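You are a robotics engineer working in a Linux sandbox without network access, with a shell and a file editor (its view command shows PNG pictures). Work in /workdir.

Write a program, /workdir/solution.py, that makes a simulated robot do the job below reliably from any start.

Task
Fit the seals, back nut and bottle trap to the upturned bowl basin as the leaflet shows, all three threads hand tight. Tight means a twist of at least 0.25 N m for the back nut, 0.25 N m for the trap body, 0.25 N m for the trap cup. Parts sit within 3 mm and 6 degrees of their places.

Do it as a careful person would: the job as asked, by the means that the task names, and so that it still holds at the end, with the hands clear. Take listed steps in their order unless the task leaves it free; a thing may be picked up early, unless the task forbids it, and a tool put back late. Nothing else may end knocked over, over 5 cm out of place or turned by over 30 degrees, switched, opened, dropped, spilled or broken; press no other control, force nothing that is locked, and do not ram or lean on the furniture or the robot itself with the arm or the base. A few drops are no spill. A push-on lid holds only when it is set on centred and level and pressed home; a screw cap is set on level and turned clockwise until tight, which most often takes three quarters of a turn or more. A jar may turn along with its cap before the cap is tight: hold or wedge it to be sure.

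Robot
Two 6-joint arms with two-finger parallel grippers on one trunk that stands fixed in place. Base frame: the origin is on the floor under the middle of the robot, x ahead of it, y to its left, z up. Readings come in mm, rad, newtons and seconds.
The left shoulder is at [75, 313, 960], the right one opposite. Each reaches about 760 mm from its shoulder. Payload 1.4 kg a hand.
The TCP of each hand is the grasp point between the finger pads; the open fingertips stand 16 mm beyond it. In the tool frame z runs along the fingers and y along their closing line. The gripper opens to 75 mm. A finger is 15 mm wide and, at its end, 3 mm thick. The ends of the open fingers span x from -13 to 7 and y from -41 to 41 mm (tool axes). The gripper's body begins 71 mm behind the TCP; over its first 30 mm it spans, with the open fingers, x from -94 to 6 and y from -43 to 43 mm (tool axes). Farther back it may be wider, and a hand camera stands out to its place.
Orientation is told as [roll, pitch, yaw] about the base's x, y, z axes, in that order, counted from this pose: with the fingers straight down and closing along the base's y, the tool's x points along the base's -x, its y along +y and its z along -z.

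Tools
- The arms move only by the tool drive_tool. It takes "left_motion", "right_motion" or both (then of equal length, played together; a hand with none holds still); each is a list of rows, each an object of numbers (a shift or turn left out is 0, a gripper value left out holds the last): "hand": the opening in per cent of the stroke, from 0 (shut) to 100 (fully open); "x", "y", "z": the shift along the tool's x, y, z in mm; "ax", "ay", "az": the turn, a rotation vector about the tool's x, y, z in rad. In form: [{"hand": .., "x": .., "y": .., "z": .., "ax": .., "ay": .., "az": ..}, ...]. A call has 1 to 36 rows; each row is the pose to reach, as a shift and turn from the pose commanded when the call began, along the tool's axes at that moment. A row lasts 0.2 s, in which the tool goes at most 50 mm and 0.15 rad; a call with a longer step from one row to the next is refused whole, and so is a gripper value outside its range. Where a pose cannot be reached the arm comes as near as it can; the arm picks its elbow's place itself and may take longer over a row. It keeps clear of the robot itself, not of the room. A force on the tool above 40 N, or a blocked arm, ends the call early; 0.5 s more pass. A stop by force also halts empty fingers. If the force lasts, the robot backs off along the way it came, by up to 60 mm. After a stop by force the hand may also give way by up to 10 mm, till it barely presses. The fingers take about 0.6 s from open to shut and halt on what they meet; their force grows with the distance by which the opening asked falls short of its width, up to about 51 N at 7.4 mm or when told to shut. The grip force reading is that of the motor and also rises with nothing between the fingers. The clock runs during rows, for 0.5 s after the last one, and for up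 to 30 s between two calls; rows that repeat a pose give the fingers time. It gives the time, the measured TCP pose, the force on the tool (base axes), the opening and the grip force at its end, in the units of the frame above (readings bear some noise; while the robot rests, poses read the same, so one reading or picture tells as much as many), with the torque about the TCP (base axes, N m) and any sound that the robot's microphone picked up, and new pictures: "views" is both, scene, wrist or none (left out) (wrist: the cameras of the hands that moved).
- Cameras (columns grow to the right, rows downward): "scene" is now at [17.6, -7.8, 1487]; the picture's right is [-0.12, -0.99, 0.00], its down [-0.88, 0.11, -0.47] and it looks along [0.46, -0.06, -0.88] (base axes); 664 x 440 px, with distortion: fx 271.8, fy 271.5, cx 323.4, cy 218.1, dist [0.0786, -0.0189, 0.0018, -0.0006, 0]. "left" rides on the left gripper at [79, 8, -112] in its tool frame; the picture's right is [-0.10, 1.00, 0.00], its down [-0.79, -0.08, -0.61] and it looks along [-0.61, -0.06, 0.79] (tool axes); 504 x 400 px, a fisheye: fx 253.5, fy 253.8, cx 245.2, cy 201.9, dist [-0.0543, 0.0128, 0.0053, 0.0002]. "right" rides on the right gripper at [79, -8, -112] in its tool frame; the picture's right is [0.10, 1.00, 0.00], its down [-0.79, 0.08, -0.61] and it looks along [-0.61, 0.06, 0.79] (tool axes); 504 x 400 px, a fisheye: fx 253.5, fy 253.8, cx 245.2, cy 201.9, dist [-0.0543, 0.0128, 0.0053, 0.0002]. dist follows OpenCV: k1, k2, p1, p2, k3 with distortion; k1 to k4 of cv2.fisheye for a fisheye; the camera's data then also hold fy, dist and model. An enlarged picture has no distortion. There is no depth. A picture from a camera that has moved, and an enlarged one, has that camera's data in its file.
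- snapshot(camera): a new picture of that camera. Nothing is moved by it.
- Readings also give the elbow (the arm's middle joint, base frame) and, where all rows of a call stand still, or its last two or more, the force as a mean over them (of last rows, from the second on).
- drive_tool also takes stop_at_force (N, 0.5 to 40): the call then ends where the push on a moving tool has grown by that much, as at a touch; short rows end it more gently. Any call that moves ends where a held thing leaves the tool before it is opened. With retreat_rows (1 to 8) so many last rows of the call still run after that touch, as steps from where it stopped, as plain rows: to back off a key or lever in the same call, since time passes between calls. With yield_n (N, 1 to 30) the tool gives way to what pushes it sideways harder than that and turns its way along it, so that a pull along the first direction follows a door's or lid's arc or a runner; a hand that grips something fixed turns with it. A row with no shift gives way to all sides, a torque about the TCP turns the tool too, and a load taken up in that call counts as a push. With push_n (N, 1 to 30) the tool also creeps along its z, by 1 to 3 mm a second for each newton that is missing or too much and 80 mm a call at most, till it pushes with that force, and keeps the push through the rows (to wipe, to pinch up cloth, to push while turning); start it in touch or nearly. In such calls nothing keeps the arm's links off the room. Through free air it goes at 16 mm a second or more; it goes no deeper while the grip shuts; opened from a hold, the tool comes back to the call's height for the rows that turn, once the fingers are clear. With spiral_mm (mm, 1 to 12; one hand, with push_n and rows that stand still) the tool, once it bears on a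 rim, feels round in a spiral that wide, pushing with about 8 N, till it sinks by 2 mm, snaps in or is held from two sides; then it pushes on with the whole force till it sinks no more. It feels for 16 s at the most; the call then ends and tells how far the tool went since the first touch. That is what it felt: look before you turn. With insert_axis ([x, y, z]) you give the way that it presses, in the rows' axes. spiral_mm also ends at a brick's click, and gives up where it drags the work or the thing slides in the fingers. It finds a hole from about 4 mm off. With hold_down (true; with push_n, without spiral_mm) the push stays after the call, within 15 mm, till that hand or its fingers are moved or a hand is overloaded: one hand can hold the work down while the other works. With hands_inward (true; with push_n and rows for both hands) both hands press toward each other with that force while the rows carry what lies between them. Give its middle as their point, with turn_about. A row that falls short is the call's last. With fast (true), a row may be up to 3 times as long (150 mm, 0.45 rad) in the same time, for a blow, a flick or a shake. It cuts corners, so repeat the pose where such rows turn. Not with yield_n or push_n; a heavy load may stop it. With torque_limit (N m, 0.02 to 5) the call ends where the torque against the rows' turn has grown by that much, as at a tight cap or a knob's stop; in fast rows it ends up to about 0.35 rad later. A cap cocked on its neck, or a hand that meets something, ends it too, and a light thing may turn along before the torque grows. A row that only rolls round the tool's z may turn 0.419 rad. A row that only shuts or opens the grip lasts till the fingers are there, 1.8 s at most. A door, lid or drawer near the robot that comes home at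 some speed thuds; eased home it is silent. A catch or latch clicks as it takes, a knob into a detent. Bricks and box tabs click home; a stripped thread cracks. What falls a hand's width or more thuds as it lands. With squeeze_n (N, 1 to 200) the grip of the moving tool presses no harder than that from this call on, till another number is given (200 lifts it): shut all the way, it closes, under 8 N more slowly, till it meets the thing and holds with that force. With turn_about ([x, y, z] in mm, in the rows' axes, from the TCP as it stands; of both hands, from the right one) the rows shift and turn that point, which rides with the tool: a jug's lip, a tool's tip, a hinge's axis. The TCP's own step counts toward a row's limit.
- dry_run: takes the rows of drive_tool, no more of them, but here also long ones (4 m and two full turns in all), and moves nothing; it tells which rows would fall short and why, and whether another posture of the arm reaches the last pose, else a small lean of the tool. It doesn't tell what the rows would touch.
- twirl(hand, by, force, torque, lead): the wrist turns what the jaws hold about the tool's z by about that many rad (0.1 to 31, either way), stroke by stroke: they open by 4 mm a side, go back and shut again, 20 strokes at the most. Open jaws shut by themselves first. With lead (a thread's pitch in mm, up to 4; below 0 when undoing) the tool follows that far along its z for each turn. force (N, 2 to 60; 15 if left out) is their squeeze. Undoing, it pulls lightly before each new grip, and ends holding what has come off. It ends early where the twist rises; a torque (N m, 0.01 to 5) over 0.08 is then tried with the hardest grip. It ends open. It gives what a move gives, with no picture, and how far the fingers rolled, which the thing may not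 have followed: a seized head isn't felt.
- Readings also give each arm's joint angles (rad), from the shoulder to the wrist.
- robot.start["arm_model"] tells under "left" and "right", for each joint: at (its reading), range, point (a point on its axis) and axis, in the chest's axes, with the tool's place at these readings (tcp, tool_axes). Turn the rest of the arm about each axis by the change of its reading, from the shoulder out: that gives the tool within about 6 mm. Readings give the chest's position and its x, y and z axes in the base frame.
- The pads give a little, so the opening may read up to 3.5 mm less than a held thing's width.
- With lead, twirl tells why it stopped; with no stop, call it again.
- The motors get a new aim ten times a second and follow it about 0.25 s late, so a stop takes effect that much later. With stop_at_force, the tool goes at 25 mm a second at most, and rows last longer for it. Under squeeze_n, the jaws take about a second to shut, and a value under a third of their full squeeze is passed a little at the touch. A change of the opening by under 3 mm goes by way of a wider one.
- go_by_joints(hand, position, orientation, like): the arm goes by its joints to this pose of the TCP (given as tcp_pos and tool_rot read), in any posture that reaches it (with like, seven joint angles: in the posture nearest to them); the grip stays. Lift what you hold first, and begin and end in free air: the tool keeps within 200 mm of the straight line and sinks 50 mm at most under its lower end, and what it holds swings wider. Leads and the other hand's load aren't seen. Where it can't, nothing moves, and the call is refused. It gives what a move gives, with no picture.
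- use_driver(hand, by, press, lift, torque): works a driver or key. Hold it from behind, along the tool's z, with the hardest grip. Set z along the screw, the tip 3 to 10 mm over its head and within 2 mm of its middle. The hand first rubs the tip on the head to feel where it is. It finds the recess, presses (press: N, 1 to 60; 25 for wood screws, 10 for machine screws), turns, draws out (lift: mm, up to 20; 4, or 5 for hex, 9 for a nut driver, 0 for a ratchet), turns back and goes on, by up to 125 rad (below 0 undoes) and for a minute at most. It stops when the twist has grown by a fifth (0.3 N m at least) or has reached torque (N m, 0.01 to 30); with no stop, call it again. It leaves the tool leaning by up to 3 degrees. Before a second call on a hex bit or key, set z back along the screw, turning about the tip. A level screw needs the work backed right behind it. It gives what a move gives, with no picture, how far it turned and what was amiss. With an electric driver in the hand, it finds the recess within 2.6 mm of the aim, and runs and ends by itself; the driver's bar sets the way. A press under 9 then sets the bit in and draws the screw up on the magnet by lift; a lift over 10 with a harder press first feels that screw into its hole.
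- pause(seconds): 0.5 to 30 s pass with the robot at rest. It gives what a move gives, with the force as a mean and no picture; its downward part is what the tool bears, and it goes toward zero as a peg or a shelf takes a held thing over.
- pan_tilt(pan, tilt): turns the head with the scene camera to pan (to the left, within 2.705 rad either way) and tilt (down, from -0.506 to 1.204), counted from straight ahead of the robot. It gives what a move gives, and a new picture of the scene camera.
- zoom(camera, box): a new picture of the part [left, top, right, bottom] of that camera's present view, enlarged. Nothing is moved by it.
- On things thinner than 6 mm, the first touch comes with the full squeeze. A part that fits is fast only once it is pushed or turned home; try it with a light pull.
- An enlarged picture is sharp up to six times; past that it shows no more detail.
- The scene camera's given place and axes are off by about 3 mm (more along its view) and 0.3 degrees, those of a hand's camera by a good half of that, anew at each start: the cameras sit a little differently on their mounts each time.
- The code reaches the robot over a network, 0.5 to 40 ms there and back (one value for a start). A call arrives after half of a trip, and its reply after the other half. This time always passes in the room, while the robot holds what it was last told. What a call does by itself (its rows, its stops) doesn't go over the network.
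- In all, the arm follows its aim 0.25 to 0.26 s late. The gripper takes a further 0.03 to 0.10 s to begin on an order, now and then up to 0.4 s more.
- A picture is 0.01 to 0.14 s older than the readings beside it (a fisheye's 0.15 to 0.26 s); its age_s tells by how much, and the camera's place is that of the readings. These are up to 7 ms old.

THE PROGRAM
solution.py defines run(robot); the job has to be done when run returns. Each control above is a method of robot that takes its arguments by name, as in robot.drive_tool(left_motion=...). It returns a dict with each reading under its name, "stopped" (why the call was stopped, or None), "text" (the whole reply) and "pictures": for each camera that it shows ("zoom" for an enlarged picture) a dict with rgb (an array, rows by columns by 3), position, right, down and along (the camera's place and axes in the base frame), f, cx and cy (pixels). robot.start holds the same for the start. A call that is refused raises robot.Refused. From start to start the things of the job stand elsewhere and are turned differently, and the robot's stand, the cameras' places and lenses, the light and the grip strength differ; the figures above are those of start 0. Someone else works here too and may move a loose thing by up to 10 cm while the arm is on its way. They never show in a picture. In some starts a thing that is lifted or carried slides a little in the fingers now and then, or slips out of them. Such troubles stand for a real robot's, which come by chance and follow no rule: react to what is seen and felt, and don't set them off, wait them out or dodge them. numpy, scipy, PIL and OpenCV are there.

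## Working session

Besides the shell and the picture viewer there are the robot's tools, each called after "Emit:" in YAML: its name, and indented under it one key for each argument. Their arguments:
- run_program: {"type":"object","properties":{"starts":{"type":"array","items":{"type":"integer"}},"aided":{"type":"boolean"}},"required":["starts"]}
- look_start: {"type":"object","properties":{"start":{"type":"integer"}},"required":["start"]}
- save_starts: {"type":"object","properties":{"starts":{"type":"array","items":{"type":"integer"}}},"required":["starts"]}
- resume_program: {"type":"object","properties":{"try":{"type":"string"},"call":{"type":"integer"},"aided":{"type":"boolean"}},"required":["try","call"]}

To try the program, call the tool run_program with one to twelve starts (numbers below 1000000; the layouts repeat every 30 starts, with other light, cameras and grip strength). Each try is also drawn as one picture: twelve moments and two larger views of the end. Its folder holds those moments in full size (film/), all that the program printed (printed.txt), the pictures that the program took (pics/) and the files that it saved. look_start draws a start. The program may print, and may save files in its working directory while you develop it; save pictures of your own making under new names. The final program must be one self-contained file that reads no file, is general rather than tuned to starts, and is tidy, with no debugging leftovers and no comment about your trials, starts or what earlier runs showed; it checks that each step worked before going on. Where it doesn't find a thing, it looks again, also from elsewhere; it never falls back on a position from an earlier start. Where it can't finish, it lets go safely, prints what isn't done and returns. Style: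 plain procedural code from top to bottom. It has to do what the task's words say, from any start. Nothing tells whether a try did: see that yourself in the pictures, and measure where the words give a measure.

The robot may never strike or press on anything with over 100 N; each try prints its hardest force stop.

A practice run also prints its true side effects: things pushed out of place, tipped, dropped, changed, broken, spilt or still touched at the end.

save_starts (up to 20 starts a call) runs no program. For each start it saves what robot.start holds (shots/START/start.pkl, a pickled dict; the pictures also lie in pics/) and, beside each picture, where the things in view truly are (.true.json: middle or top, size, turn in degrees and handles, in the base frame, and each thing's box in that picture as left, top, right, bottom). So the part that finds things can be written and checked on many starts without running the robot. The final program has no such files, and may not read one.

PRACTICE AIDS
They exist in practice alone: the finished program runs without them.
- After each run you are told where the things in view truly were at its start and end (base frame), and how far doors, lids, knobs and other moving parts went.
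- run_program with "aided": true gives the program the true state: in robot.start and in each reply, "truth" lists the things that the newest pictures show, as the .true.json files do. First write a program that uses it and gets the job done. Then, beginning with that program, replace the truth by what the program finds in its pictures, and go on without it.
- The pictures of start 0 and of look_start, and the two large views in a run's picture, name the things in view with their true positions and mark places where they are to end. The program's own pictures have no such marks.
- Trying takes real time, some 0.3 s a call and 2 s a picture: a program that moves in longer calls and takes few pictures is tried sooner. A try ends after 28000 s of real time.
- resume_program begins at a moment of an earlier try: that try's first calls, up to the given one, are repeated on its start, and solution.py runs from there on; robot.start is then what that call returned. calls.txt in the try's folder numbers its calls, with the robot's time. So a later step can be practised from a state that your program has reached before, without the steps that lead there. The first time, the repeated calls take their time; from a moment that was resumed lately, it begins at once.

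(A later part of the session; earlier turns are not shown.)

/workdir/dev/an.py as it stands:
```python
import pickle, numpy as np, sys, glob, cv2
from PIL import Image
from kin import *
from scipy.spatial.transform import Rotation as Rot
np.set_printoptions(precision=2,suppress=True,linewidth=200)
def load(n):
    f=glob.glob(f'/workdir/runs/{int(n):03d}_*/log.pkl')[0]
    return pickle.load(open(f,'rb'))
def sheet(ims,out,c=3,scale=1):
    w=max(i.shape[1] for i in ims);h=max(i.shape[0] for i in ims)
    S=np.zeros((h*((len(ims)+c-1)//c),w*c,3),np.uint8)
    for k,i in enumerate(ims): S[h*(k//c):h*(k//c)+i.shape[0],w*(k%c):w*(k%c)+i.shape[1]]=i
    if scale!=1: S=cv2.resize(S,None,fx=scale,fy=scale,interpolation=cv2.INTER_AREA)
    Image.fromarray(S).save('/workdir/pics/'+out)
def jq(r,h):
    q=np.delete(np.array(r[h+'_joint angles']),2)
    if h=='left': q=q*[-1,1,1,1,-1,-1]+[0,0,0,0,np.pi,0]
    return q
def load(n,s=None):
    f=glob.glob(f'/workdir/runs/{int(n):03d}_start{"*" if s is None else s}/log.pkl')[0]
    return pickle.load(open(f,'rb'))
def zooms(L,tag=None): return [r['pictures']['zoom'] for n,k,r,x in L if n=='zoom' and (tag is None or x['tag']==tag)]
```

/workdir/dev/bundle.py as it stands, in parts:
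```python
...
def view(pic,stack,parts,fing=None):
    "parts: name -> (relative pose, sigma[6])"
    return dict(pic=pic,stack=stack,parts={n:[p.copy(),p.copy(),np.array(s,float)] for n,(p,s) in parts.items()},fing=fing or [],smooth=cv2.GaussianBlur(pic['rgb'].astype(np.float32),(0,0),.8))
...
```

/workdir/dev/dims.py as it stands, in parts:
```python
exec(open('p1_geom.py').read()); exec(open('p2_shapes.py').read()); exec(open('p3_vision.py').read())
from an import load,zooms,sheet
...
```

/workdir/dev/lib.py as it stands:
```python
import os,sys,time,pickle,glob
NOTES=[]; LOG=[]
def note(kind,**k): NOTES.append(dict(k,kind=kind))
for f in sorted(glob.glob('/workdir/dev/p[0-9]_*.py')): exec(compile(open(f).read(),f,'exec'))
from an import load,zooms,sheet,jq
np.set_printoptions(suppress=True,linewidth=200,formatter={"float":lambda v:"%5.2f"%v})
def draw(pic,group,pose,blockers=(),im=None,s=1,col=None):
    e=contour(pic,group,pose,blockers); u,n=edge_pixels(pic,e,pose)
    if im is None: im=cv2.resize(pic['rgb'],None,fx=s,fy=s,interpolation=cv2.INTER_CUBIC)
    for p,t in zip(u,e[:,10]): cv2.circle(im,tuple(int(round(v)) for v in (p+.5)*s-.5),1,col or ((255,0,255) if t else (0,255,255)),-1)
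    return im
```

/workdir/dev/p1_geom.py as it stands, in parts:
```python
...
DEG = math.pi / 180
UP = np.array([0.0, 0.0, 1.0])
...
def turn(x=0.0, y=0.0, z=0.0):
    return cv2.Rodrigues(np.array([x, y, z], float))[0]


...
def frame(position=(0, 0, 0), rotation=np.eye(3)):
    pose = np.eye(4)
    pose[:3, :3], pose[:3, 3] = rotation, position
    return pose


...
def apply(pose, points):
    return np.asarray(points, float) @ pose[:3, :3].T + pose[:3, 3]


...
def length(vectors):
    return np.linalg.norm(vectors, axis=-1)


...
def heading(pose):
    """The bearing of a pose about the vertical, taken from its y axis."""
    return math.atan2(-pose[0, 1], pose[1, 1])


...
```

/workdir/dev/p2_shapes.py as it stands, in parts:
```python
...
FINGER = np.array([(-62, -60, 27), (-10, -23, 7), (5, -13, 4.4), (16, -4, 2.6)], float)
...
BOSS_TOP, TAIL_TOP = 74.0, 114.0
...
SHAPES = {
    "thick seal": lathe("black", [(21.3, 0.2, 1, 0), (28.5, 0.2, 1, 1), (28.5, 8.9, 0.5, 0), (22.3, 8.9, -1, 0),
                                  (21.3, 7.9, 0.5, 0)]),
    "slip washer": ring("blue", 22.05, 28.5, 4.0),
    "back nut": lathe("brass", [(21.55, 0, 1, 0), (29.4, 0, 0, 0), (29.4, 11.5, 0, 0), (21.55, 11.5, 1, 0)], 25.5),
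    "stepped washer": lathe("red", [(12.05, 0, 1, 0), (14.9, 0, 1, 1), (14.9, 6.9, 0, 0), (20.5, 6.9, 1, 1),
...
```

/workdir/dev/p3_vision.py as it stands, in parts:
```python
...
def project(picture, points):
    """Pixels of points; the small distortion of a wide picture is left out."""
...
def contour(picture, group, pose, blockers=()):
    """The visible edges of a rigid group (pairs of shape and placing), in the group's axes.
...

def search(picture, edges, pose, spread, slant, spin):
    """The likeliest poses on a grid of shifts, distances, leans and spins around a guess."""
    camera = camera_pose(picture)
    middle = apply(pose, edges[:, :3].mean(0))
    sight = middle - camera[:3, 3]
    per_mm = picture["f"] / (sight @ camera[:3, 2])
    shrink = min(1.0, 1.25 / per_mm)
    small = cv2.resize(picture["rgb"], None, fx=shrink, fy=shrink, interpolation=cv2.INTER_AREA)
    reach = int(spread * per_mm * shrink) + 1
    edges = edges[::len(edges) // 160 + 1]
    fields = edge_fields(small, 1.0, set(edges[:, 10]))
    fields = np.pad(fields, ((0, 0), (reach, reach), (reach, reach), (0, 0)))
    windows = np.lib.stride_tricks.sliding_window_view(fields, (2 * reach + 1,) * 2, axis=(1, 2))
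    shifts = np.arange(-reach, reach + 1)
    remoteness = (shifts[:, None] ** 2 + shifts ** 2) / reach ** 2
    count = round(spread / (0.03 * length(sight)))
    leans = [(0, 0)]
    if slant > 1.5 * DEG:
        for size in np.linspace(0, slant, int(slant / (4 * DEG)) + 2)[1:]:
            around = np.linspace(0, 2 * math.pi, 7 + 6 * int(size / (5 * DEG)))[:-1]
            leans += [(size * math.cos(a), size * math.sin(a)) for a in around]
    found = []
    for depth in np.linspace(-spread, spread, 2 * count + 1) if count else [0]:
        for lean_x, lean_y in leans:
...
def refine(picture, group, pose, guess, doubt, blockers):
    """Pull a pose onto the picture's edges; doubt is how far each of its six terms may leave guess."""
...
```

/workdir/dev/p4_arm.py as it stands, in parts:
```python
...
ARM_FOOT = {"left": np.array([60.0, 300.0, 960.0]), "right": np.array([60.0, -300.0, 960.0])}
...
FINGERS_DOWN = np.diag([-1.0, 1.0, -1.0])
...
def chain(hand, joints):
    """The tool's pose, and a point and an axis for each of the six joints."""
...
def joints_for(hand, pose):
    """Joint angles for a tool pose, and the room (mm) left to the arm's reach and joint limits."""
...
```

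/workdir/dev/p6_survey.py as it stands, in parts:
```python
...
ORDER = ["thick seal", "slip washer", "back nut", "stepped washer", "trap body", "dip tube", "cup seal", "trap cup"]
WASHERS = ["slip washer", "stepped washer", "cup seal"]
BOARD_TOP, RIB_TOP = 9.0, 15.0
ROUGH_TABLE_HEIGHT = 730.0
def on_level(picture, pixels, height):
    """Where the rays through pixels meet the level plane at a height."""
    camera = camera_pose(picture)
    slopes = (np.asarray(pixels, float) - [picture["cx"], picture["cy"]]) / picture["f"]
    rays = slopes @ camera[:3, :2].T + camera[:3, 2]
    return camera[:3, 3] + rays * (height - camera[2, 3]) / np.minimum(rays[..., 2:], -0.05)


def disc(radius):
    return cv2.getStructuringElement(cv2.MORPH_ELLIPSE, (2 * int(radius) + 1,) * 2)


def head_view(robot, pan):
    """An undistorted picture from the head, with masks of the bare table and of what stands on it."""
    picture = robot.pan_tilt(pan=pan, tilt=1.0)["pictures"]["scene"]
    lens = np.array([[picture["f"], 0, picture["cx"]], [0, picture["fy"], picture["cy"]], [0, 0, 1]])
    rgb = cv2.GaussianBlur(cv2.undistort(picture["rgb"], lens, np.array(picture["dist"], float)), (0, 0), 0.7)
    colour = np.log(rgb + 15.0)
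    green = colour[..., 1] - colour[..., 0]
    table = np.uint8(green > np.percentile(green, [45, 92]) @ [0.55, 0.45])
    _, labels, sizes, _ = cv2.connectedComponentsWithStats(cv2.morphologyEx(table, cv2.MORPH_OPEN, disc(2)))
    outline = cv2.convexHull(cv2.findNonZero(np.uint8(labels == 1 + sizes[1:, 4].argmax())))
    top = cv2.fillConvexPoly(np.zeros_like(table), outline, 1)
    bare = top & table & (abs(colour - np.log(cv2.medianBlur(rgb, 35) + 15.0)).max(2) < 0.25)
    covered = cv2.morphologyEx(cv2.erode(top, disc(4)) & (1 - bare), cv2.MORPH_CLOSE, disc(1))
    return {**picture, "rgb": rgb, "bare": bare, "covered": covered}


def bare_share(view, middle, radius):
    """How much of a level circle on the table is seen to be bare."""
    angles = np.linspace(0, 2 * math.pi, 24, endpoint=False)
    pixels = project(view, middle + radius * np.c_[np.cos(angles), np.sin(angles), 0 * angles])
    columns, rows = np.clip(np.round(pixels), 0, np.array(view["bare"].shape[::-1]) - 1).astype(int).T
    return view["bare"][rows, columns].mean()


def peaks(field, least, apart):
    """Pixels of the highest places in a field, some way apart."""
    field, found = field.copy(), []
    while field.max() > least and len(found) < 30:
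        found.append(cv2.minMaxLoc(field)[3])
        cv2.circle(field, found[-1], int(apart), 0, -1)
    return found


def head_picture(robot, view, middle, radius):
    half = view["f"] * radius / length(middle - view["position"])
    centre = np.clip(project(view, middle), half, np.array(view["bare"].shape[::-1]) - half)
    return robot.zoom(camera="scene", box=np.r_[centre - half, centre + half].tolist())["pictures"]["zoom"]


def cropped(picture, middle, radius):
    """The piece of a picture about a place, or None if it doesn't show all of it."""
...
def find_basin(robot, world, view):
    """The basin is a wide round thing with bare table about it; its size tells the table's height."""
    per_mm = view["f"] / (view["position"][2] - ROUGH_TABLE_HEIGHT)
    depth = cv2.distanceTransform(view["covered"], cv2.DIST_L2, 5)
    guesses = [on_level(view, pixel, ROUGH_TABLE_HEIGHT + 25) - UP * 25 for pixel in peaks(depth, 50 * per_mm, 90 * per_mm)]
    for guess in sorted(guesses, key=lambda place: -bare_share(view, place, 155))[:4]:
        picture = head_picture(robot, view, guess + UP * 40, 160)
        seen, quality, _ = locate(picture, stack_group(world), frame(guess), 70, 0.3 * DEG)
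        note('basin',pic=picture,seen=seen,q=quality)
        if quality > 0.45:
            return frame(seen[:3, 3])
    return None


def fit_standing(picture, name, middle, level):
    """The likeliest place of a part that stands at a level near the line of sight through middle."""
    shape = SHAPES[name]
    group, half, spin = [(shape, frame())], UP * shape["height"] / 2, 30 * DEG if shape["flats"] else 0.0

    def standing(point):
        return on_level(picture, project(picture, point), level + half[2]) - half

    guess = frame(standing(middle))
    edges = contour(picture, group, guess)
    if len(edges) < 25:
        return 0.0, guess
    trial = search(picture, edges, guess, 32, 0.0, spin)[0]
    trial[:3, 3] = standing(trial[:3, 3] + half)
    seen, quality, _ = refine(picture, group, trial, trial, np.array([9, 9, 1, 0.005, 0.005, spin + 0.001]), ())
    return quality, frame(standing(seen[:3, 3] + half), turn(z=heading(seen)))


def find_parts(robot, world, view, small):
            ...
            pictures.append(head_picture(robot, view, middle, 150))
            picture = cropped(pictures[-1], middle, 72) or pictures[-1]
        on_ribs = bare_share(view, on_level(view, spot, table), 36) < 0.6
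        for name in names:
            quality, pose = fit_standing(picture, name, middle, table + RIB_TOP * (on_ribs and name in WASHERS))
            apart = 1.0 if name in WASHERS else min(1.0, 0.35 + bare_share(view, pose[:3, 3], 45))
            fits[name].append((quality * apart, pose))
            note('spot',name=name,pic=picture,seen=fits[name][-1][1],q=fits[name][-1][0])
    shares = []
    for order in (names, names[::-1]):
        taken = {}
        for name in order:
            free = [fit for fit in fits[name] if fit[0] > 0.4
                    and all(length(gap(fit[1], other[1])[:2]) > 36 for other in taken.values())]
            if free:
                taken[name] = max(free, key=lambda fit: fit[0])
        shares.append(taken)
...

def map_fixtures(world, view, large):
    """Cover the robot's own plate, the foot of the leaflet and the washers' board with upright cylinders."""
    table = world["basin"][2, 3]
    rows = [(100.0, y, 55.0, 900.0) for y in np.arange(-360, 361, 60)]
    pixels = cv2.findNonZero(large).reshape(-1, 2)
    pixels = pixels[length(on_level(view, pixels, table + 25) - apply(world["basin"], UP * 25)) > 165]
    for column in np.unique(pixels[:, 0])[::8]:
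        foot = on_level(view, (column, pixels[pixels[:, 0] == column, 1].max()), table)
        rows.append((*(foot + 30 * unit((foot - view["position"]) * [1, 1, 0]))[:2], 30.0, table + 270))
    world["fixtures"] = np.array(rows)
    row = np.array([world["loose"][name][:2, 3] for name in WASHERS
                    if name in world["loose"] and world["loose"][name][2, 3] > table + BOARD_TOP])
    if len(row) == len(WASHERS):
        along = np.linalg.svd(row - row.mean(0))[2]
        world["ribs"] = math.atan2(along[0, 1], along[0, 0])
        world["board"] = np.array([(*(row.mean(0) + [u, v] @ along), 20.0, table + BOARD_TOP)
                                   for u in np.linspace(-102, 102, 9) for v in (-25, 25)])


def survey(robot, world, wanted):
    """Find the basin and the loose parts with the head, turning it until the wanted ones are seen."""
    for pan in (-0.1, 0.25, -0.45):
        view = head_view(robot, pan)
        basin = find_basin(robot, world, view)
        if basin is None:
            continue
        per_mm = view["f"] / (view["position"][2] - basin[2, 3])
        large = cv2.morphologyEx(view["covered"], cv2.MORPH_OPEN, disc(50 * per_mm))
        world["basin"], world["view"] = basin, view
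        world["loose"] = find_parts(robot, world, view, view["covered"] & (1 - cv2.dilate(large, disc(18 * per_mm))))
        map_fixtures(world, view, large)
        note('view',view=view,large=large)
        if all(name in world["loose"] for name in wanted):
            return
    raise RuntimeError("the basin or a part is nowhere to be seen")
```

View /workdir/pics/a.png

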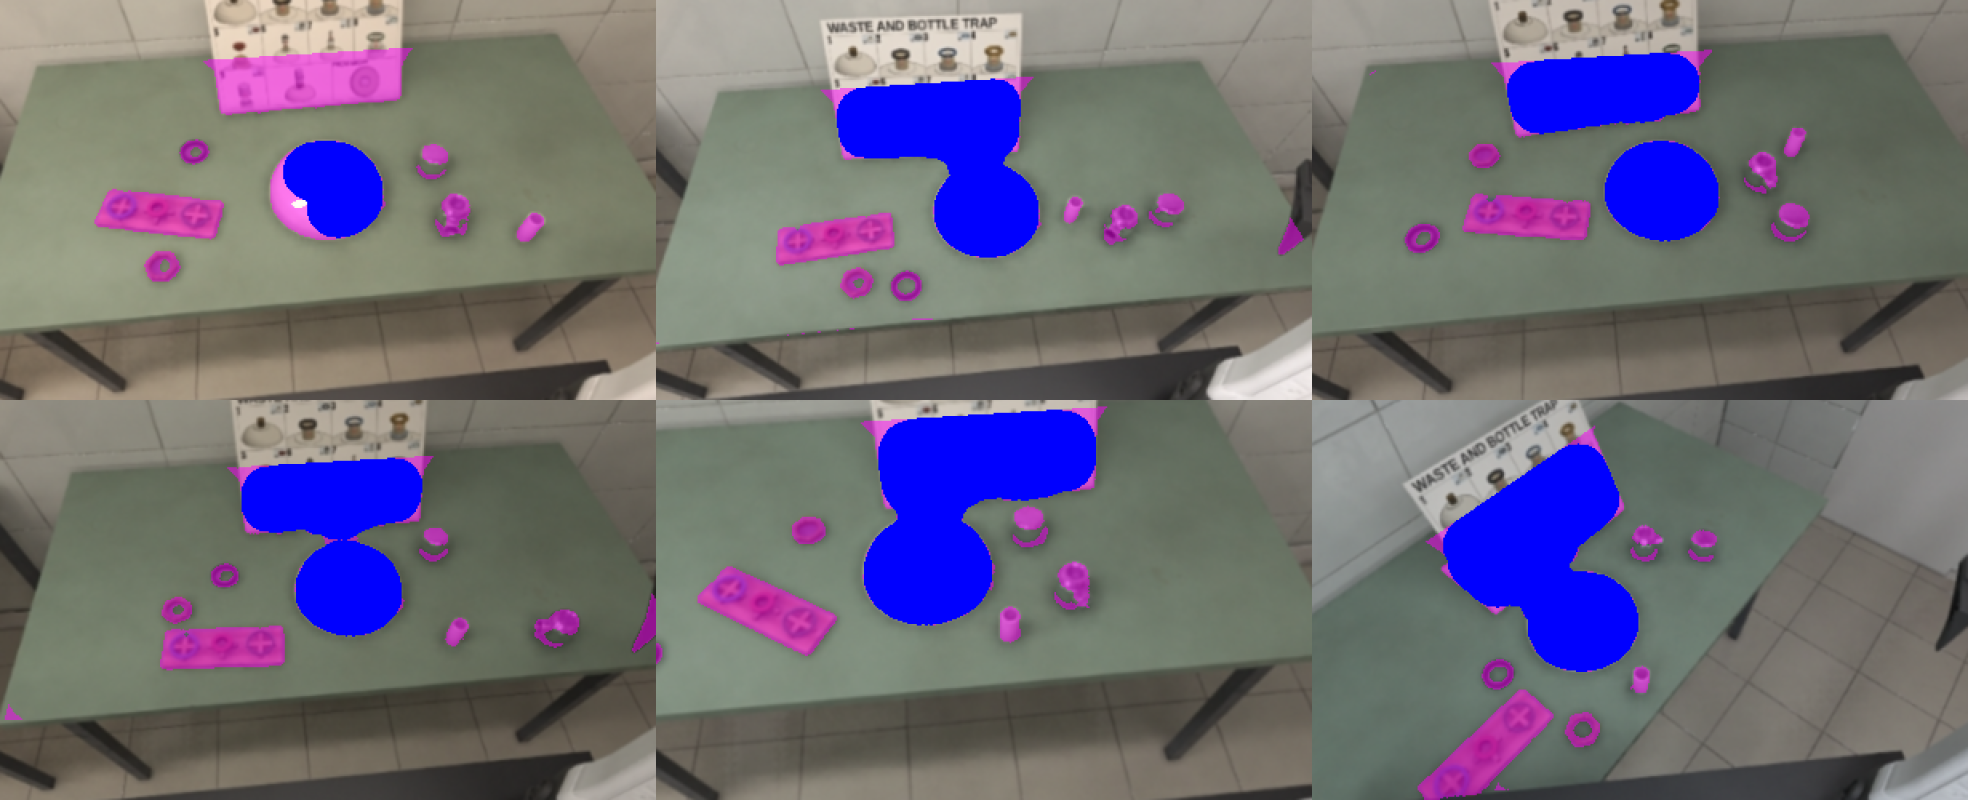

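```bash
cd /workdir/dev && python3 - <<'E'
s=open('p6_survey.py').read()
a=s.index('def head_view'); b=s.index('def bare_share')
s=s[:a]+'''def largest_patch(mask):
    _, labels, sizes, _ = cv2.connectedComponentsWithStats(np.uint8(mask))
    return np.uint8(labels == 1 + sizes[1:, cv2.CC_STAT_AREA].argmax())


def head_view(robot, pan):
    """An undistorted picture from the head, with masks of the bare table and of large and small things on it."""
    picture = robot.pan_tilt(pan=pan, tilt=1.0)["pictures"]["scene"]
    lens = np.array([[picture["f"], 0, picture["cx"]], [0, picture["fy"], picture["cy"]], [0, 0, 1]])
    rgb = cv2.GaussianBlur(cv2.undistort(picture["rgb"], lens, np.array(picture["dist"], float)), (0, 0), 0.7)
    colour = np.log(rgb + 15.0)
    green = colour[..., 1] - colour[..., 0]
    table = np.uint8(green > np.percentile(green, [45, 92]) @ [0.55, 0.45])
    outline = cv2.convexHull(cv2.findNonZero(largest_patch(cv2.morphologyEx(table, cv2.MORPH_OPEN, disc(2)))))
    top = cv2.fillConvexPoly(np.zeros_like(table), outline, 1)
    even = abs(colour - np.log(cv2.medianBlur(rgb, 35) + 15.0)).max(2) < 0.25
    bare = largest_patch(cv2.morphologyEx(top & table & even, cv2.MORPH_OPEN, disc(1)))
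    per_mm = picture["f"] / (picture["position"][2] - ROUGH_TABLE_HEIGHT)
    large = cv2.morphologyEx(1 - bare, cv2.MORPH_OPEN, disc(55 * per_mm))
    small = top & (1 - bare) & (1 - cv2.dilate(large, disc(15 * per_mm)))
    return {**picture, "rgb": rgb, "per_mm": per_mm, "bare": bare, "large": large & cv2.erode(top, disc(6)), "small": small}


'''+s[b:]
s=s.replace('len(found) < 30','len(found) < 40')
s=s.replace('''    per_mm = view["f"] / (view["position"][2] - ROUGH_TABLE_HEIGHT)
    depth = cv2.distanceTransform(view["covered"], cv2.DIST_L2, 5)
    guesses = [on_level(view, pixel, ROUGH_TABLE_HEIGHT + 25) - UP * 25 for pixel in peaks(depth, 50 * per_mm, 90 * per_mm)]
''','''    middles = peaks(cv2.distanceTransform(view["large"], cv2.DIST_L2, 5), 50 * view["per_mm"], 90 * view["per_mm"])
    guesses = [on_level(view, pixel, ROUGH_TABLE_HEIGHT + 25) - UP * 25 for pixel in middles]
''')
a=s.index('def fit_standing'); b=s.index('    shares = []')
s=s[:a]+'''def fit_standing(view, picture, name, middle, table):
    """The likeliest place of a part near the line of sight through middle, and how sure it is."""
    shape = SHAPES[name]
    group, half, spin = [(shape, frame())], UP * shape["height"] / 2, 30 * DEG if shape["flats"] else 0.0
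    level = table + RIB_TOP * (name in WASHERS)

    def standing(point):
        return on_level(picture, project(picture, point), level + half[2]) - half

    guess = frame(standing(middle))
    edges = contour(picture, group, guess)
    if len(edges) < 25:
        return 0.0, guess
    trial = search(picture, edges, guess, 32, 0.0, spin, depths=False)[0]
    trial[:3, 3] = standing(trial[:3, 3] + half)
    seen, quality, _ = refine(picture, group, trial, trial, np.array([9, 9, 1, 0.005, 0.005, spin + 0.001]), ())
    if name not in WASHERS:
        quality *= min(1.0, 0.35 + bare_share(view, seen[:3, 3], 45))
    elif bare_share(view, seen[:3, 3], 38) > 0.6:
        level = table
    return quality, frame(standing(seen[:3, 3] + half), turn(z=heading(seen)))


def find_parts(robot, world, view):
    """Try the shape of each part that is still loose on each small thing, and share the things out."""
    table, names = world["basin"][2, 3], [name for name in ORDER if name not in world["fitted"]]
    fits, pictures = {name: [] for name in names}, []
    for spot in peaks(cv2.GaussianBlur(np.float32(view["small"]), (0, 0), 16 * view["per_mm"]), 0.25, 42 * view["per_mm"]):
        middle = on_level(view, spot, table + 15)
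        if min(length(middle - foot) for foot in ARM_FOOT.values()) > 850:
            continue
        picture = next(filter(None, (cropped(picture, middle, 72) for picture in pictures)), None)
        if picture is None:
            pictures.append(head_picture(robot, view, middle, 170))
            picture = cropped(pictures[-1], middle, 72) or pictures[-1]
        for name in names:
            fits[name].append(fit_standing(view, picture, name, middle, table))
            note('spot',name=name,pic=picture,seen=fits[name][-1][1],q=fits[name][-1][0])
'''+s[b:]
s=s.replace('def map_fixtures(world, view, large):','def map_fixtures(world, view):').replace('cv2.findNonZero(large).reshape(-1, 2)','np.argwhere(view["large"])[:, ::-1]')
a=s.index('        per_mm = view["f"] / (view["position"][2] - basin'); b=s.index('        if all(name in world["loose"]')
s=s[:a]+'''        world["basin"], world["view"] = basin, view
        world["loose"] = find_parts(robot, world, view)
        map_fixtures(world, view)
        note('view',view=view)
'''+s[b:]
open('p6_survey.py','w').write(s)
s=open('p3_vision.py').read()
s=s.replace('def search(picture, edges, pose, spread, slant, spin):','def search(picture, edges, pose, spread, slant, spin, depths=True):')
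s=s.replace('count = round(spread / (0.03 * length(sight)))','count = round(spread / (0.03 * length(sight))) * depths')
open('p3_vision.py','w').write(s)
E
cat > q2.py <<'E'
from lib import *
class Fake:
    def __init__(s,L):
        s.w=[r for n,k,r,x in L if n=='pan_tilt'][0]; s.z=[r['pictures']['zoom'] for n,k,r,x in L if n=='zoom' and k['camera']=='scene' and x['tag']!='all']
        s.z=[z for z in s.z if np.allclose(z['along'],s.w['pictures']['scene']['along'],atol=.01)]
    def pan_tilt(s,**k): return s.w
    def zoom(s,camera,box):
        p=on_level(s.w['pictures']['scene'],(np.array(box[:2])+box[2:])/2,740)
        return {'pictures':{'zoom':min(s.z,key=lambda z:length((project(z,p)-[332,220])/[332,220]))}}
ims=[]
for r,s in [(17,68),(17,72),(17,74),(17,89),(7,0),(7,20)]:
    L=load(r,s); R=Fake(L); NOTES.clear()
    world={'fitted':{},'loose':{},'ribs':0.0,'board':np.zeros((0,4))}; t=time.time(); c=time.process_time()
    try: survey(R,world,[])
    except RuntimeError as e: print(e)
    T={}
    for n,k,r,x in L[:19]:
        for t_ in r.get('truth',[]): T[t_['name']]=t_
    print(s,round(time.time()-t),round(time.process_time()-c),[round(float(n['q']),2) for n in NOTES if n['kind']=='basin'],len([n for n in NOTES if n['kind']=='spot'])//8,round(np.degrees(world['ribs'])))
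    best=[n for n in NOTES if n['kind']=='parts'][0]['best']
    print('   ',[(round(length(best[n][1][:2,3]-T[n]['centre'][:2])),round(float(best[n][0]),2)) if n in best else None for n in ORDER])
    v=[n for n in NOTES if n['kind']=='view'][0]['view']; im=v['rgb'].copy(); im[v['small']>0]=(255,0,255); im[v['large']>0]=(0,0,255)
    for f in np.vstack([world['fixtures'],world['board']]): cv2.circle(im,tuple(project(v,[f[0],f[1],min(f[3],900) if f[3]<950 else 725]).astype(int)),2,(255,255,0),-1)
    ims.append(im)
sheet(ims,'a.png',3,1)
E
rm -f ../pics/a.png; python3 -m cProfile -s tottime q2.py | head -40 | cut -c1-160; env | grep -i thread
```

```text
68 31 48 [0.85] 21 -103
    [(4, 0.86), (4, 0.85), (4, 0.94), (4, 0.8), (8, 0.78), (3, 0.67), (4, 0.89), (3, 0.58)]
72 32 52 [0.87] 23 -86
    [(4, 0.93), (5, 0.81), (5, 0.94), (4, 0.84), (11, 0.82), (5, 0.72), (5, 0.87), (5, 0.67)]
74 32 52 [0.86] 23 -100
    [(8, 0.85), (7, 0.81), (8, 0.94), (7, 0.81), (9, 0.82), (7, 0.73), (7, 0.86), (7, 0.63)]
89 28 46 [0.87] 20 -46
    [(3, 0.91), (3, 0.65), (3, 0.86), (3, 0.79), (6, 0.82), (3, 0.76), (3, 0.83), (3, 0.67)]
0 23 39 [0.86] 18 -93
    [(3, 0.94), (2, 0.78), (3, 0.89), (3, 0.74), (7, 0.73), (2, 0.79), (3, 0.91), (2, 0.58)]
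20 30 48 [0.83] 22 -82
    [(3, 0.92), (3, 0.74), (4, 0.92), (3, 0.73), (9, 0.76), (3, 0.78), (3, 0.87), (3, 0.53)]
         14290870 function calls (14274992 primitive calls) in 180.421 seconds

   Ordered by: internal time

   ncalls  tottime  percall  cumtime  percall filename:lineno(function)
   436349   22.357    0.000   22.357    0.000 {method 'reduce' of 'numpy.ufunc' objects}
     8304   10.787    0.001   24.936    0.003 p3_vision.py:172(measure_edges)
   104461    8.036    0.000    8.138    0.000 p1_geom.py:36(apply)
    24912    7.577    0.000    7.577    0.000 {remap}
    31041    7.002    0.000   23.369    0.001 p3_vision.py:3(camera_pose)
     7766    6.768    0.001    6.768    0.001 {method 'reshape' of 'numpy.ndarray' objects}
    66593    6.478    0.000   12.364    0.000 numeric.py:2373(isclose)
     1014    6.138    0.006   25.632    0.025 p3_vision.py:106(edge_fields)
     6856    5.920    0.001    7.292    0.001 p3_vision.py:19(in_solid)
     1014    5.836    0.006   51.947    0.051 p3_vision.py:129(search)
     1038    5.710    0.006  106.504    0.103 p3_vision.py:195(refine)
     6460    5.208    0.001   18.492    0.003 p3_vision.py:38(blocked)
    35508    4.723    0.000   14.778    0.000 p1_geom.py:22(turn_vector)
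    69191    4.476    0.000    5.808    0.000 _index_tricks_impl.py:344(__getitem__)
    31047    3.588    0.000    4.952    0.000 _linalg.py:1689(svd)
     2058    2.879    0.001    9.751    0.005 numeric.py:1002(tensordot)
    26709    2.789    0.000   28.739    0.001 p3_vision.py:8(project)
    77818    2.725    0.000    5.583    0.000 _linalg.py:2623(norm)
     8946    2.454    0.000    2.454    0.000 {built-in method numpy._core._multiarray_umath.c_einsum}
    10362    2.231    0.000   17.898    0.002 p3_vision.py:95(edge_pixels)
   197627    2.192    0.000    2.911    0.000 _twodim_base_impl.py:176(eye)
    63294    2.054    0.000    2.054    0.000 {Rodrigues}
   268386    1.856    0.000    5.699    0.000 fromnumeric.py:89(_wrapreduction_any_all)
```

View /workdir/pics/a.png

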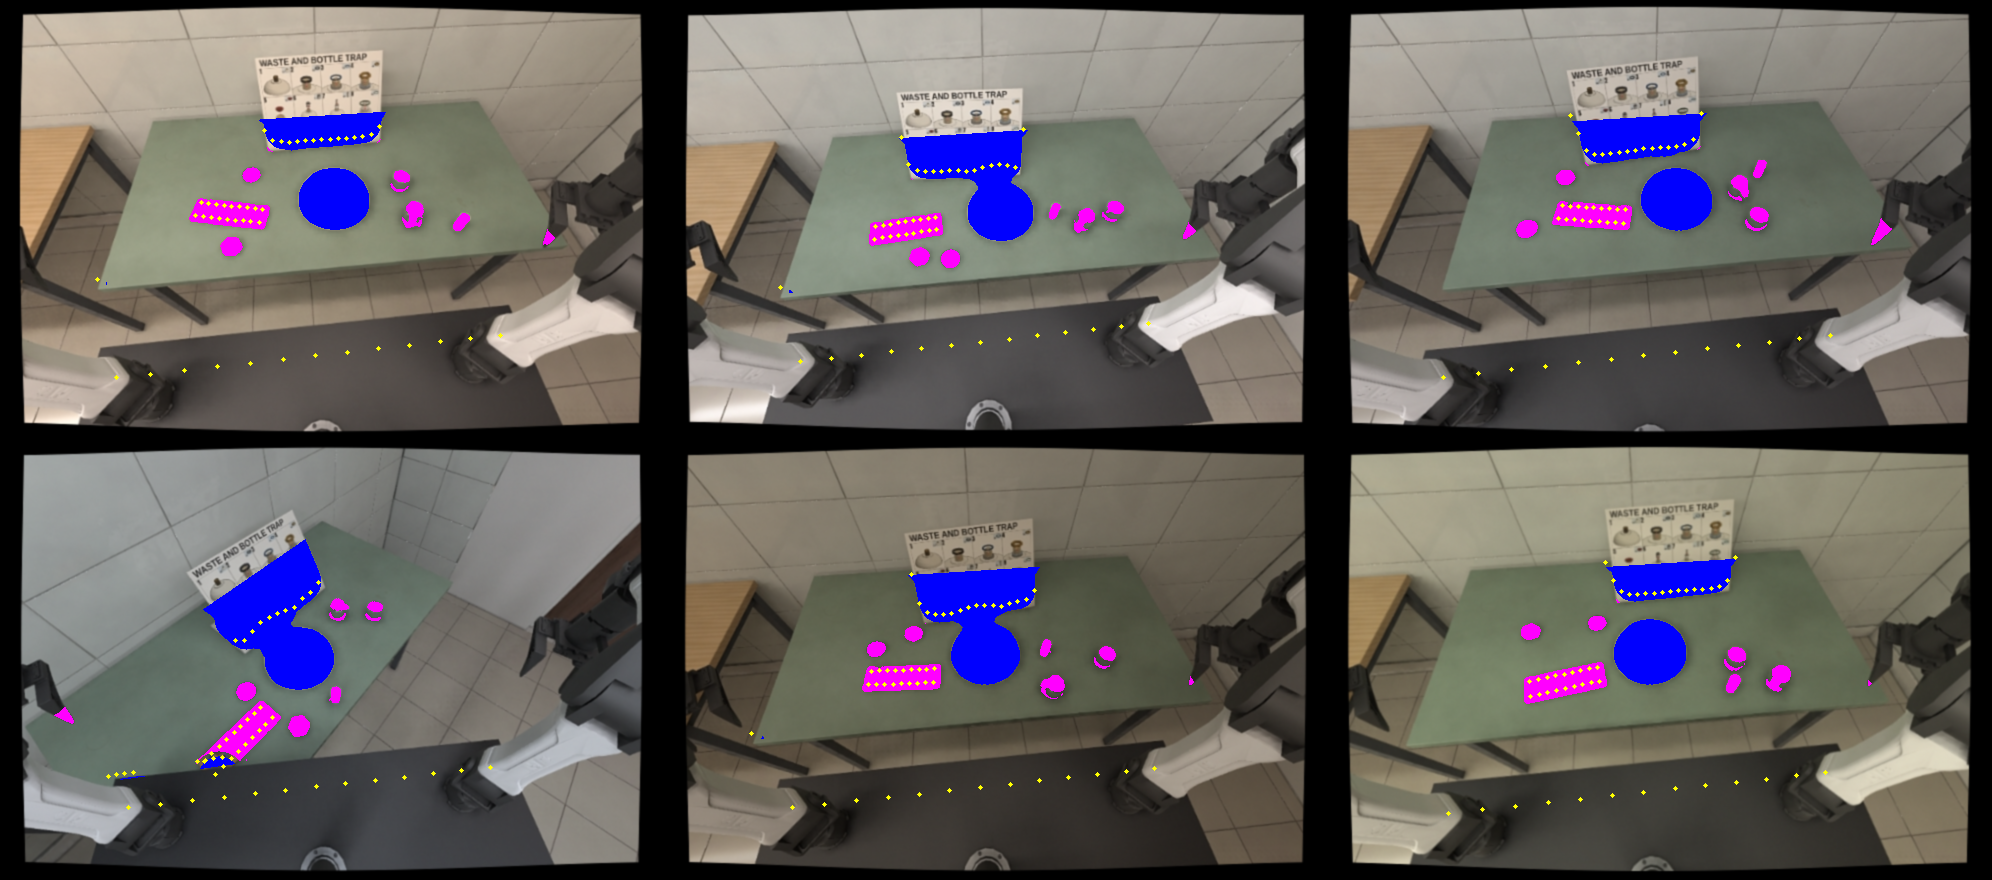

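```bash
cd /workdir/dev && cp p7_plan.py old7.txt && cp p8_job.py old8.txt && cat > p7_plan.py <<'E'
# ---------------------------------------------------------------- choosing grips

# Width between the fingers, and the height of the fingertips over the part's underside.
GRIPS = {"thick seal": (57, 1.0), "slip washer": (57, -3.0), "back nut": (51, 3.5), "stepped washer": (41, 4.5),
         "trap body": (46, 53.5), "dip tube": (29, 47.0), "cup seal": (55, -3.0), "trap cup": (57, 28.0)}
# Heights over the table: of a part's underside at the mouth that it has to pass and where it comes to rest,
# and the lowest that the fingertips may go there.
FITS = {"thick seal": (114, 74, 75.5), "slip washer": (114, 83, 85), "back nut": (114, 94, 88),
        "stepped washer": (114, 107, 114), "trap body": (118, 113.2, 0), "dip tube": (172, 136.3, 174),
        "cup seal": (172, 155.7, 157.5), "trap cup": (172, 166, 0)}
THREADED = ["back nut", "trap body", "trap cup"]
PITCH, THREAD_LENGTH = 2.3, 6.9
OPEN = 75.0
BEARINGS = np.arange(-150, 151, 10) * DEG
POSTURES = [(hand, tilt) for hand in ARM_FOOT for tilt in np.arange(17.5, 63, 2.5) * DEG]


def tool_for(point, bearing, tilt):
    """The tool pose whose fingertips reach down to a point, closing level about its vertical."""
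    rotation = turn(z=bearing) @ turn(y=-tilt) @ FINGERS_DOWN
    beyond = 6.5 * max(0.0, 1 - abs(tilt) / (45 * DEG)) * turn(z=bearing)[:, 0]
    return frame(np.asarray(point) - rotation @ [7, 0, 16] - beyond, rotation)


def hand_balls(hand, opening=OPEN):
    """Balls (x, y, z, radius) that cover a hand, in tool axes."""
    balls = [(86, 9 if hand == "left" else -9, -122, 20), (45, 0, -125, 20), (-44, 0, -130, 36), (-44, 0, -170, 40)]
    balls += [(x, y, -86, 17) for x in (-80, -44, -8) for y in (-42, 0, 42)]
    for z in (16, 3, -10, -27, -44, -62):
        back, thick = (np.interp(z, FINGER[:, 0], FINGER[:, column]) for column in (1, 2))
        balls += [(x, side * (opening / 2 + thick), z, 0) for x in (7, (7 + back) / 2, back) for side in (-1, 1)]
    return np.array(balls, float)


def stack_top(world):
    return max([TAIL_TOP] + [pose[2, 3] + SHAPES[name]["height"] for name, pose in world["fitted"].items()])


def on_ribs(world, name):
    return name in world["loose"] and world["loose"][name][2, 3] > world["basin"][2, 3] + BOARD_TOP


def posts(world, without=()):
    """Upright cylinders (x, y, radius, top) that cover what stands on the table."""
    x, y, z = world["basin"][:3, 3]
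    rows = [(x, y, r, z + top) for r, top in ((118, 27), (109, 45), (96, 58), (76, 62))]
    if "stack" not in without:
        rows.append((x, y, 44, z + stack_top(world)))
    if not any(on_ribs(world, name) for name in without):
        rows += list(world["board"])
    for name, pose in world["loose"].items():
        if name not in without:
            radius = 40 if name == "trap body" else SHAPES[name]["radius"]
            rows.append((pose[0, 3], pose[1, 3], radius, pose[2, 3] + SHAPES[name]["height"]))
    return np.vstack([rows, world["fixtures"]])


def clearance(world, hand, joints, balls, cylinders):
    """The least distance from an arm to the cylinders, or from more than its fingers to the table."""
    tool, points, _ = chain(hand, joints)
    links = np.vstack([np.linspace(points[2], points[3], 5), points[4]])
    middles, radii = np.vstack([apply(tool, balls[:, :3]), links]), np.append(balls[:, 3], [42] * 6)
    aside = length(middles[:, None, :2] - cylinders[:, :2]) - cylinders[:, 2]
    above = middles[:, 2:] - cylinders[:, 3]
    apart = np.hypot(np.maximum(aside, 0), np.maximum(above, 0)) + np.minimum(np.maximum(aside, above), 0)
    return min((apart - radii[:, None]).min(), (middles[:, 2] - radii - world["basin"][2, 3] + 6)[radii > 0].min())


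def ease(world, hand, points, bearing, tilt, balls, cylinders, ample=35.0):
    """How well an arm can hold its fingertips at these points: 1 with ample room (mm), 0 at its limits."""
    worst = 1.0
    for point in points:
        joints, room = joints_for(hand, tool_for(point, bearing, tilt))
        if room < -4:
            return -1.0
        worst = min(worst, (room - 3) / ample, (clearance(world, hand, joints, balls, cylinders) - 4) / 22)
    return min(worst, worst * (1 - 0.15 * abs(joints[5]) - 0.15 * abs(joints[4] - math.pi / 2)))


def easiest(world, postures, points, without, bearings=BEARINGS, worths=1.0):
    """For each hand and tilt, the best ease of holding the fingertips at the points, and its bearing."""
    balls, cylinders, found = {hand: hand_balls(hand) for hand in ARM_FOOT}, posts(world, without), {}
    for hand, tilt in postures:
        eases = np.array([ease(world, hand, points, bearing, tilt, balls[hand], cylinders) for bearing in bearings])
        found[hand, tilt] = max(zip(np.minimum(eases, eases * worths), bearings))
    return found


def pick_height(world, name):
    return GRIPS[name][1] if on_ribs(world, name) else max(1.0, GRIPS[name][1])


def ways_to_take(world, name, postures):
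    """The nut is taken by its flats, and a washer between the ribs that it lies on."""
    place = world["loose"][name]
    points = [place[:3, 3] + UP * height for height in (pick_height(world, name), SHAPES[name]["height"] + 35)]
    if on_ribs(world, name):
        return easiest(world, postures, points, [name], world["ribs"] + np.add.outer(np.arange(0, 360, 90), [35, 45, 55]).ravel() * DEG)
    if SHAPES[name]["flats"]:
        bearings = heading(place) + np.add.outer(np.arange(30, 360, 60), [-16, -8, 0, 8, 16]).ravel() * DEG
        return easiest(world, postures, points, [name], bearings, np.tile([0.4, 0.7, 1, 0.7, 0.4], 6))
    return easiest(world, postures, points, [name])


def ways_to_fit(world, name):
    heights = max(FITS[name][0], stack_top(world)) + 20, FITS[name][1] + 4
    points = [apply(world["basin"], UP * (height + GRIPS[name][1])) for height in heights]
    return {posture: way for posture, way in easiest(world, POSTURES, points, [name, "stack"]).items() if way[0] > 0}


def plan_move(world, name, fitting, busy=None):
    """The best way to take a part straight to the stack: ease, hand, tilt and both bearings."""
    plans = [(min(taking, fitting[hand, tilt][0]), hand, tilt, bearing, fitting[hand, tilt][1])
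             for (hand, tilt), (taking, bearing) in ways_to_take(world, name, fitting).items()]
    return max(plans, default=(-1.0, None, 0.0, 0.0, 0.0),
               key=lambda plan: min(plan[0], 0.8) * (1 - 0.8 * abs(plan[2] - 30 * DEG) + 0.08 * (plan[1] == busy)))


def free_spots(world, name, near):
    """Places on the bare table with room for a part, the nearest first."""
    cylinders, view = posts(world, [name]), world["view"]
    spots = [np.array([x, y, world["basin"][2, 3]]) for x in range(240, 760, 35) for y in range(-630, 631, 35)]
    spots = [spot for spot in spots if (length(cylinders[:, :2] - spot[:2]) - cylinders[:, 2]).min() > 50
             and min(bare_share(view, spot, radius) for radius in (20, 55)) > 0.9]
    return sorted(spots, key=lambda spot: length(spot - near))


def way_to_set_down(world, name, posture, spot):
    return easiest(world, [posture], [spot + UP * (GRIPS[name][1] + up) for up in (1, 40)], [name])[posture]


def plan_relay(world, name, fitting):
    """Where to set a part down on the way, so that it can be taken again in a grip that reaches the stack.

    Gives the hand, tilt and bearing to take it by, the spot, and the bearing there.
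    """
    takes = ways_to_take(world, name, POSTURES)
    posture = max(takes, key=lambda posture: min(takes[posture][0], 0.8) * (1 - 0.8 * abs(posture[1] - 30 * DEG)))
    plans, few = [], dict(list(fitting.items())[::2])
    for spot in free_spots(world, name, world["basin"][:3, 3] - [60, 0, 0]) if takes[posture][0] > -0.15 else ():
        setting, bearing = way_to_set_down(world, name, posture, spot)
        if setting > min(0.1, takes[posture][0]):
            there = {**world, "loose": {**world["loose"], name: frame(spot, turn(z=bearing + 30 * DEG))}}
            plans.append((min(plan_move(there, name, few)[0], setting + 0.3), -len(plans), spot, bearing))
            if plans[-1][0] > 0.7 or len(plans) > 50:
                break
    if not plans or max(plans)[0] <= 0:
        raise RuntimeError("neither arm can bring it to the basin")
    return (*posture, takes[posture][1], *max(plans)[2:])


def plan_strokes(world, name, busy):
    """The best way to turn a part on the stack: hand, tilt, and the bearings where a stroke begins and ends."""
    point = apply(world["basin"], UP * (world["fitted"][name][2, 3] + GRIPS[name][1] - 3))
    cylinders, plans = posts(world, [name, "stack"]), []
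    for hand, tilt in POSTURES[::2]:
        balls = hand_balls(hand)
        eases = [ease(world, hand, [point], bearing, tilt, balls, cylinders, 70.0) for bearing in BEARINGS]
        for steps in (6, 12) if SHAPES[name]["flats"] else (4, 6, 9, 12):
            plans += [(min(0.6, *eases[index:index + steps + 1]) * (1 + 0.04 * steps - 0.3 * tilt + 0.1 * (hand == busy)),
                       hand, tilt, BEARINGS[index + steps], BEARINGS[index]) for index in range(len(BEARINGS) - steps)]
    if max(plans)[0] <= 0:
        raise RuntimeError("neither arm can turn it")
    return max(plans)[1:]

E
cat > k3.py <<'E'
from lib import *
import json
def truth(s):
    d={}
    for c in ['scene','left','right']:
        for t in json.load(open(f'../shots/{s}/pics/000_{c}.true.json'))['things']: d[t['name']]=t
    return d
B={1:(535,-150),2:(535,-200),9:(535,-200),13:(585,0),19:(535,-150),27:(535,-50)}
def tworld(s):
    T=truth(s); b=T['bowl basin']['centre'][:2] if 'bowl basin' in T else B[s]
    world={'basin':frame([*b,725]),'fitted':{},'loose':{},'fixtures':np.array([(100.0, y, 55.0, 900.0) for y in np.arange(-360, 361, 60)]),'view':None}
    for n in ORDER: world['loose'][n]=frame([*T[n]['centre'][:2],T[n]['foot_top_z'][0]],turn(z=T[n]['yaw']*DEG))
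    world['ribs']=T['slip washer']['yaw']*DEG; al=turn(z=world['ribs'])[:2,:2].T
    world['board']=np.array([(*(world['loose']['stepped washer'][:2,3]+[u,v]@al),20.,734) for u in np.linspace(-102,102,9) for v in (-25,25)])
    return world
def bare_share(v,p,r): return float(p[0]>350)
if __name__=='__main__':
  for s in map(int,sys.argv[1:]):
    w=tworld(s); o=f'{s:2d} {int(w["basin"][0,3])},{int(w["basin"][1,3]):4d}'; t=time.time(); busy=None
    for n in ORDER:
        F=ways_to_fit(w,n); p=plan_move(w,n,F,busy); o+=' |'
        if p[0]<0.2:
            try:
                r=plan_relay(w,n,F); o+=f'R{r[0][0]}{r[1]/DEG:.0f}:{ways_to_take(w,n,[r[:2]])[r[:2]][0]:.1f}>'; w['loose'][n]=frame(r[3],turn(z=r[4]+30*DEG)); p=plan_move(w,n,F,r[0])
            except RuntimeError: o+='FAIL'
        o+=f'{(p[1] or "-")[0]}{p[2]/DEG:.0f} {p[0]:.1f}'; busy=p[1]
        del w['loose'][n]; w['fitted'][n]=frame(UP*FITS[n][1])
        if n in THREADED:
            p=plan_strokes(w,n,busy); o+=f' [{p[0][0]}{p[1]/DEG:.0f},{(p[2]-p[3])/DEG:.0f}]'; busy=p[0]; w['fitted'][n][2,3]-=6.9
    print(o,round(time.time()-t),flush=True)
E
mv p8_job.py p8_job.tmp; (python3 k3.py $(seq 0 14) > /tmp/a1 & python3 k3.py $(seq 15 29) > /tmp/a2; wait); cat /tmp/a1 /tmp/a2
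```

```text
 0 535, -50 |l35 0.6 |l35 0.8 |l35 0.8 [r55,120] |l35 0.8 |r30 1.0 [r45,90] |r35 1.0 |r35 1.0 |r35 0.9 [r50,90] 15
 1 535,-150 |l48 0.6 |l50 0.8 |r30 0.9 [r30,120] |r40 0.9 |r30 1.0 [r45,120] |r38 0.9 |r30 1.0 |r30 1.0 [r35,90] 12
15 535, -50 |l38 0.6 |l35 0.8 |l35 0.8 [r55,120] |l35 0.8 |r30 1.0 [r45,90] |r35 1.0 |r32 1.0 |r35 0.9 [r50,90] 14Traceback (most recent call last):
  File "/workdir/dev/k3.py", line 24, in <module>
    r=plan_relay(w,n,F); o+=f'R{r[0][0]}{r[1]/DEG:.0f}:{ways_to_take(w,n,[r[:2]])[r[:2]][0]:.1f}>'; w['loose'][n]=frame(r[3],turn(z=r[4]+30*DEG)); p=plan_move(w,n,F,r[0])
  File "/workdir/dev/p7_plan.py", line 140, in plan_relay
    for spot in free_spots(world, name, world["basin"][:3, 3] - [60, 0, 0]) if takes[posture][0] > -0.15 else ():
                ~~~~~~~~~~^^^^^^^^^^^^^^^^^^^^^^^^^^^^^^^^^^^^^^^^^^^^^^^^^
  File "/workdir/dev/p7_plan.py", line 124, in free_spots
    and min(bare_share(view, spot, radius) for radius in (20, 55)) > 0.9]
        ~~~^^^^^^^^^^^^^^^^^^^^^^^^^^^^^^^^^^^^^^^^^^^^^^^^^^^^^^^
  File "/workdir/dev/p7_plan.py", line 124, in <genexpr>
    and min(bare_share(view, spot, radius) for radius in (20, 55)) > 0.9]
            ~~~~~~~~~~^^^^^^^^^^^^^^^^^^^^
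  File "/workdir/dev/p6_survey.py", line 52, in bare_share
    pixels = project(view, middle + radius * np.c_[np.cos(angles), np.sin(angles), 0 * angles])
  File "/workdir/dev/p3_vision.py", line 10, in project
    local = apply(inverse(camera_pose(picture)), points)
                          ~~~~~~~~~~~^^^^^^^^^
  File "/workdir/dev/p3_vision.py", line 4, in camera_pose
    axes = np.array([picture["right"], picture["down"], picture["along"]], float).T
                     ~~~~~~~^^^^^^^^^
TypeError: 'NoneType' object is not subscriptable
Traceback (most recent call last):
  File "/workdir/dev/k3.py", line 24, in <module>
    r=plan_relay(w,n,F); o+=f'R{r[0][0]}{r[1]/DEG:.0f}:{ways_to_take(w,n,[r[:2]])[r[:2]][0]:.1f}>'; w['loose'][n]=frame(r[3],turn(z=r[4]+30*DEG)); p=plan_move(w,n,F,r[0])
  File "/workdir/dev/p7_plan.py", line 140, in plan_relay
    for spot in free_spots(world, name, world["basin"][:3, 3] - [60, 0, 0]) if takes[posture][0] > -0.15 else ():
                ~~~~~~~~~~^^^^^^^^^^^^^^^^^^^^^^^^^^^^^^^^^^^^^^^^^^^^^^^^^
  File "/workdir/dev/p7_plan.py", line 124, in free_spots
    and min(bare_share(view, spot, radius) for radius in (20, 55)) > 0.9]
        ~~~^^^^^^^^^^^^^^^^^^^^^^^^^^^^^^^^^^^^^^^^^^^^^^^^^^^^^^^
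  File "/workdir/dev/p7_plan.py", line 124, in <genexpr>
    and min(bare_share(view, spot, radius) for radius in (20, 55)) > 0.9]
            ~~~~~~~~~~^^^^^^^^^^^^^^^^^^^^
  File "/workdir/dev/p6_survey.py", line 52, in bare_share
    pixels = project(view, middle + radius * np.c_[np.cos(angles), np.sin(angles), 0 * angles])
  File "/workdir/dev/p3_vision.py", line 10, in project
    local = apply(inverse(camera_pose(picture)), points)
                          ~~~~~~~~~~~^^^^^^^^^
  File "/workdir/dev/p3_vision.py", line 4, in camera_pose
    axes = np.array([picture["right"], picture["down"], picture["along"]], float).T
                     ~~~~~~~^^^^^^^^^
TypeError: 'NoneType' object is not subscriptable
```

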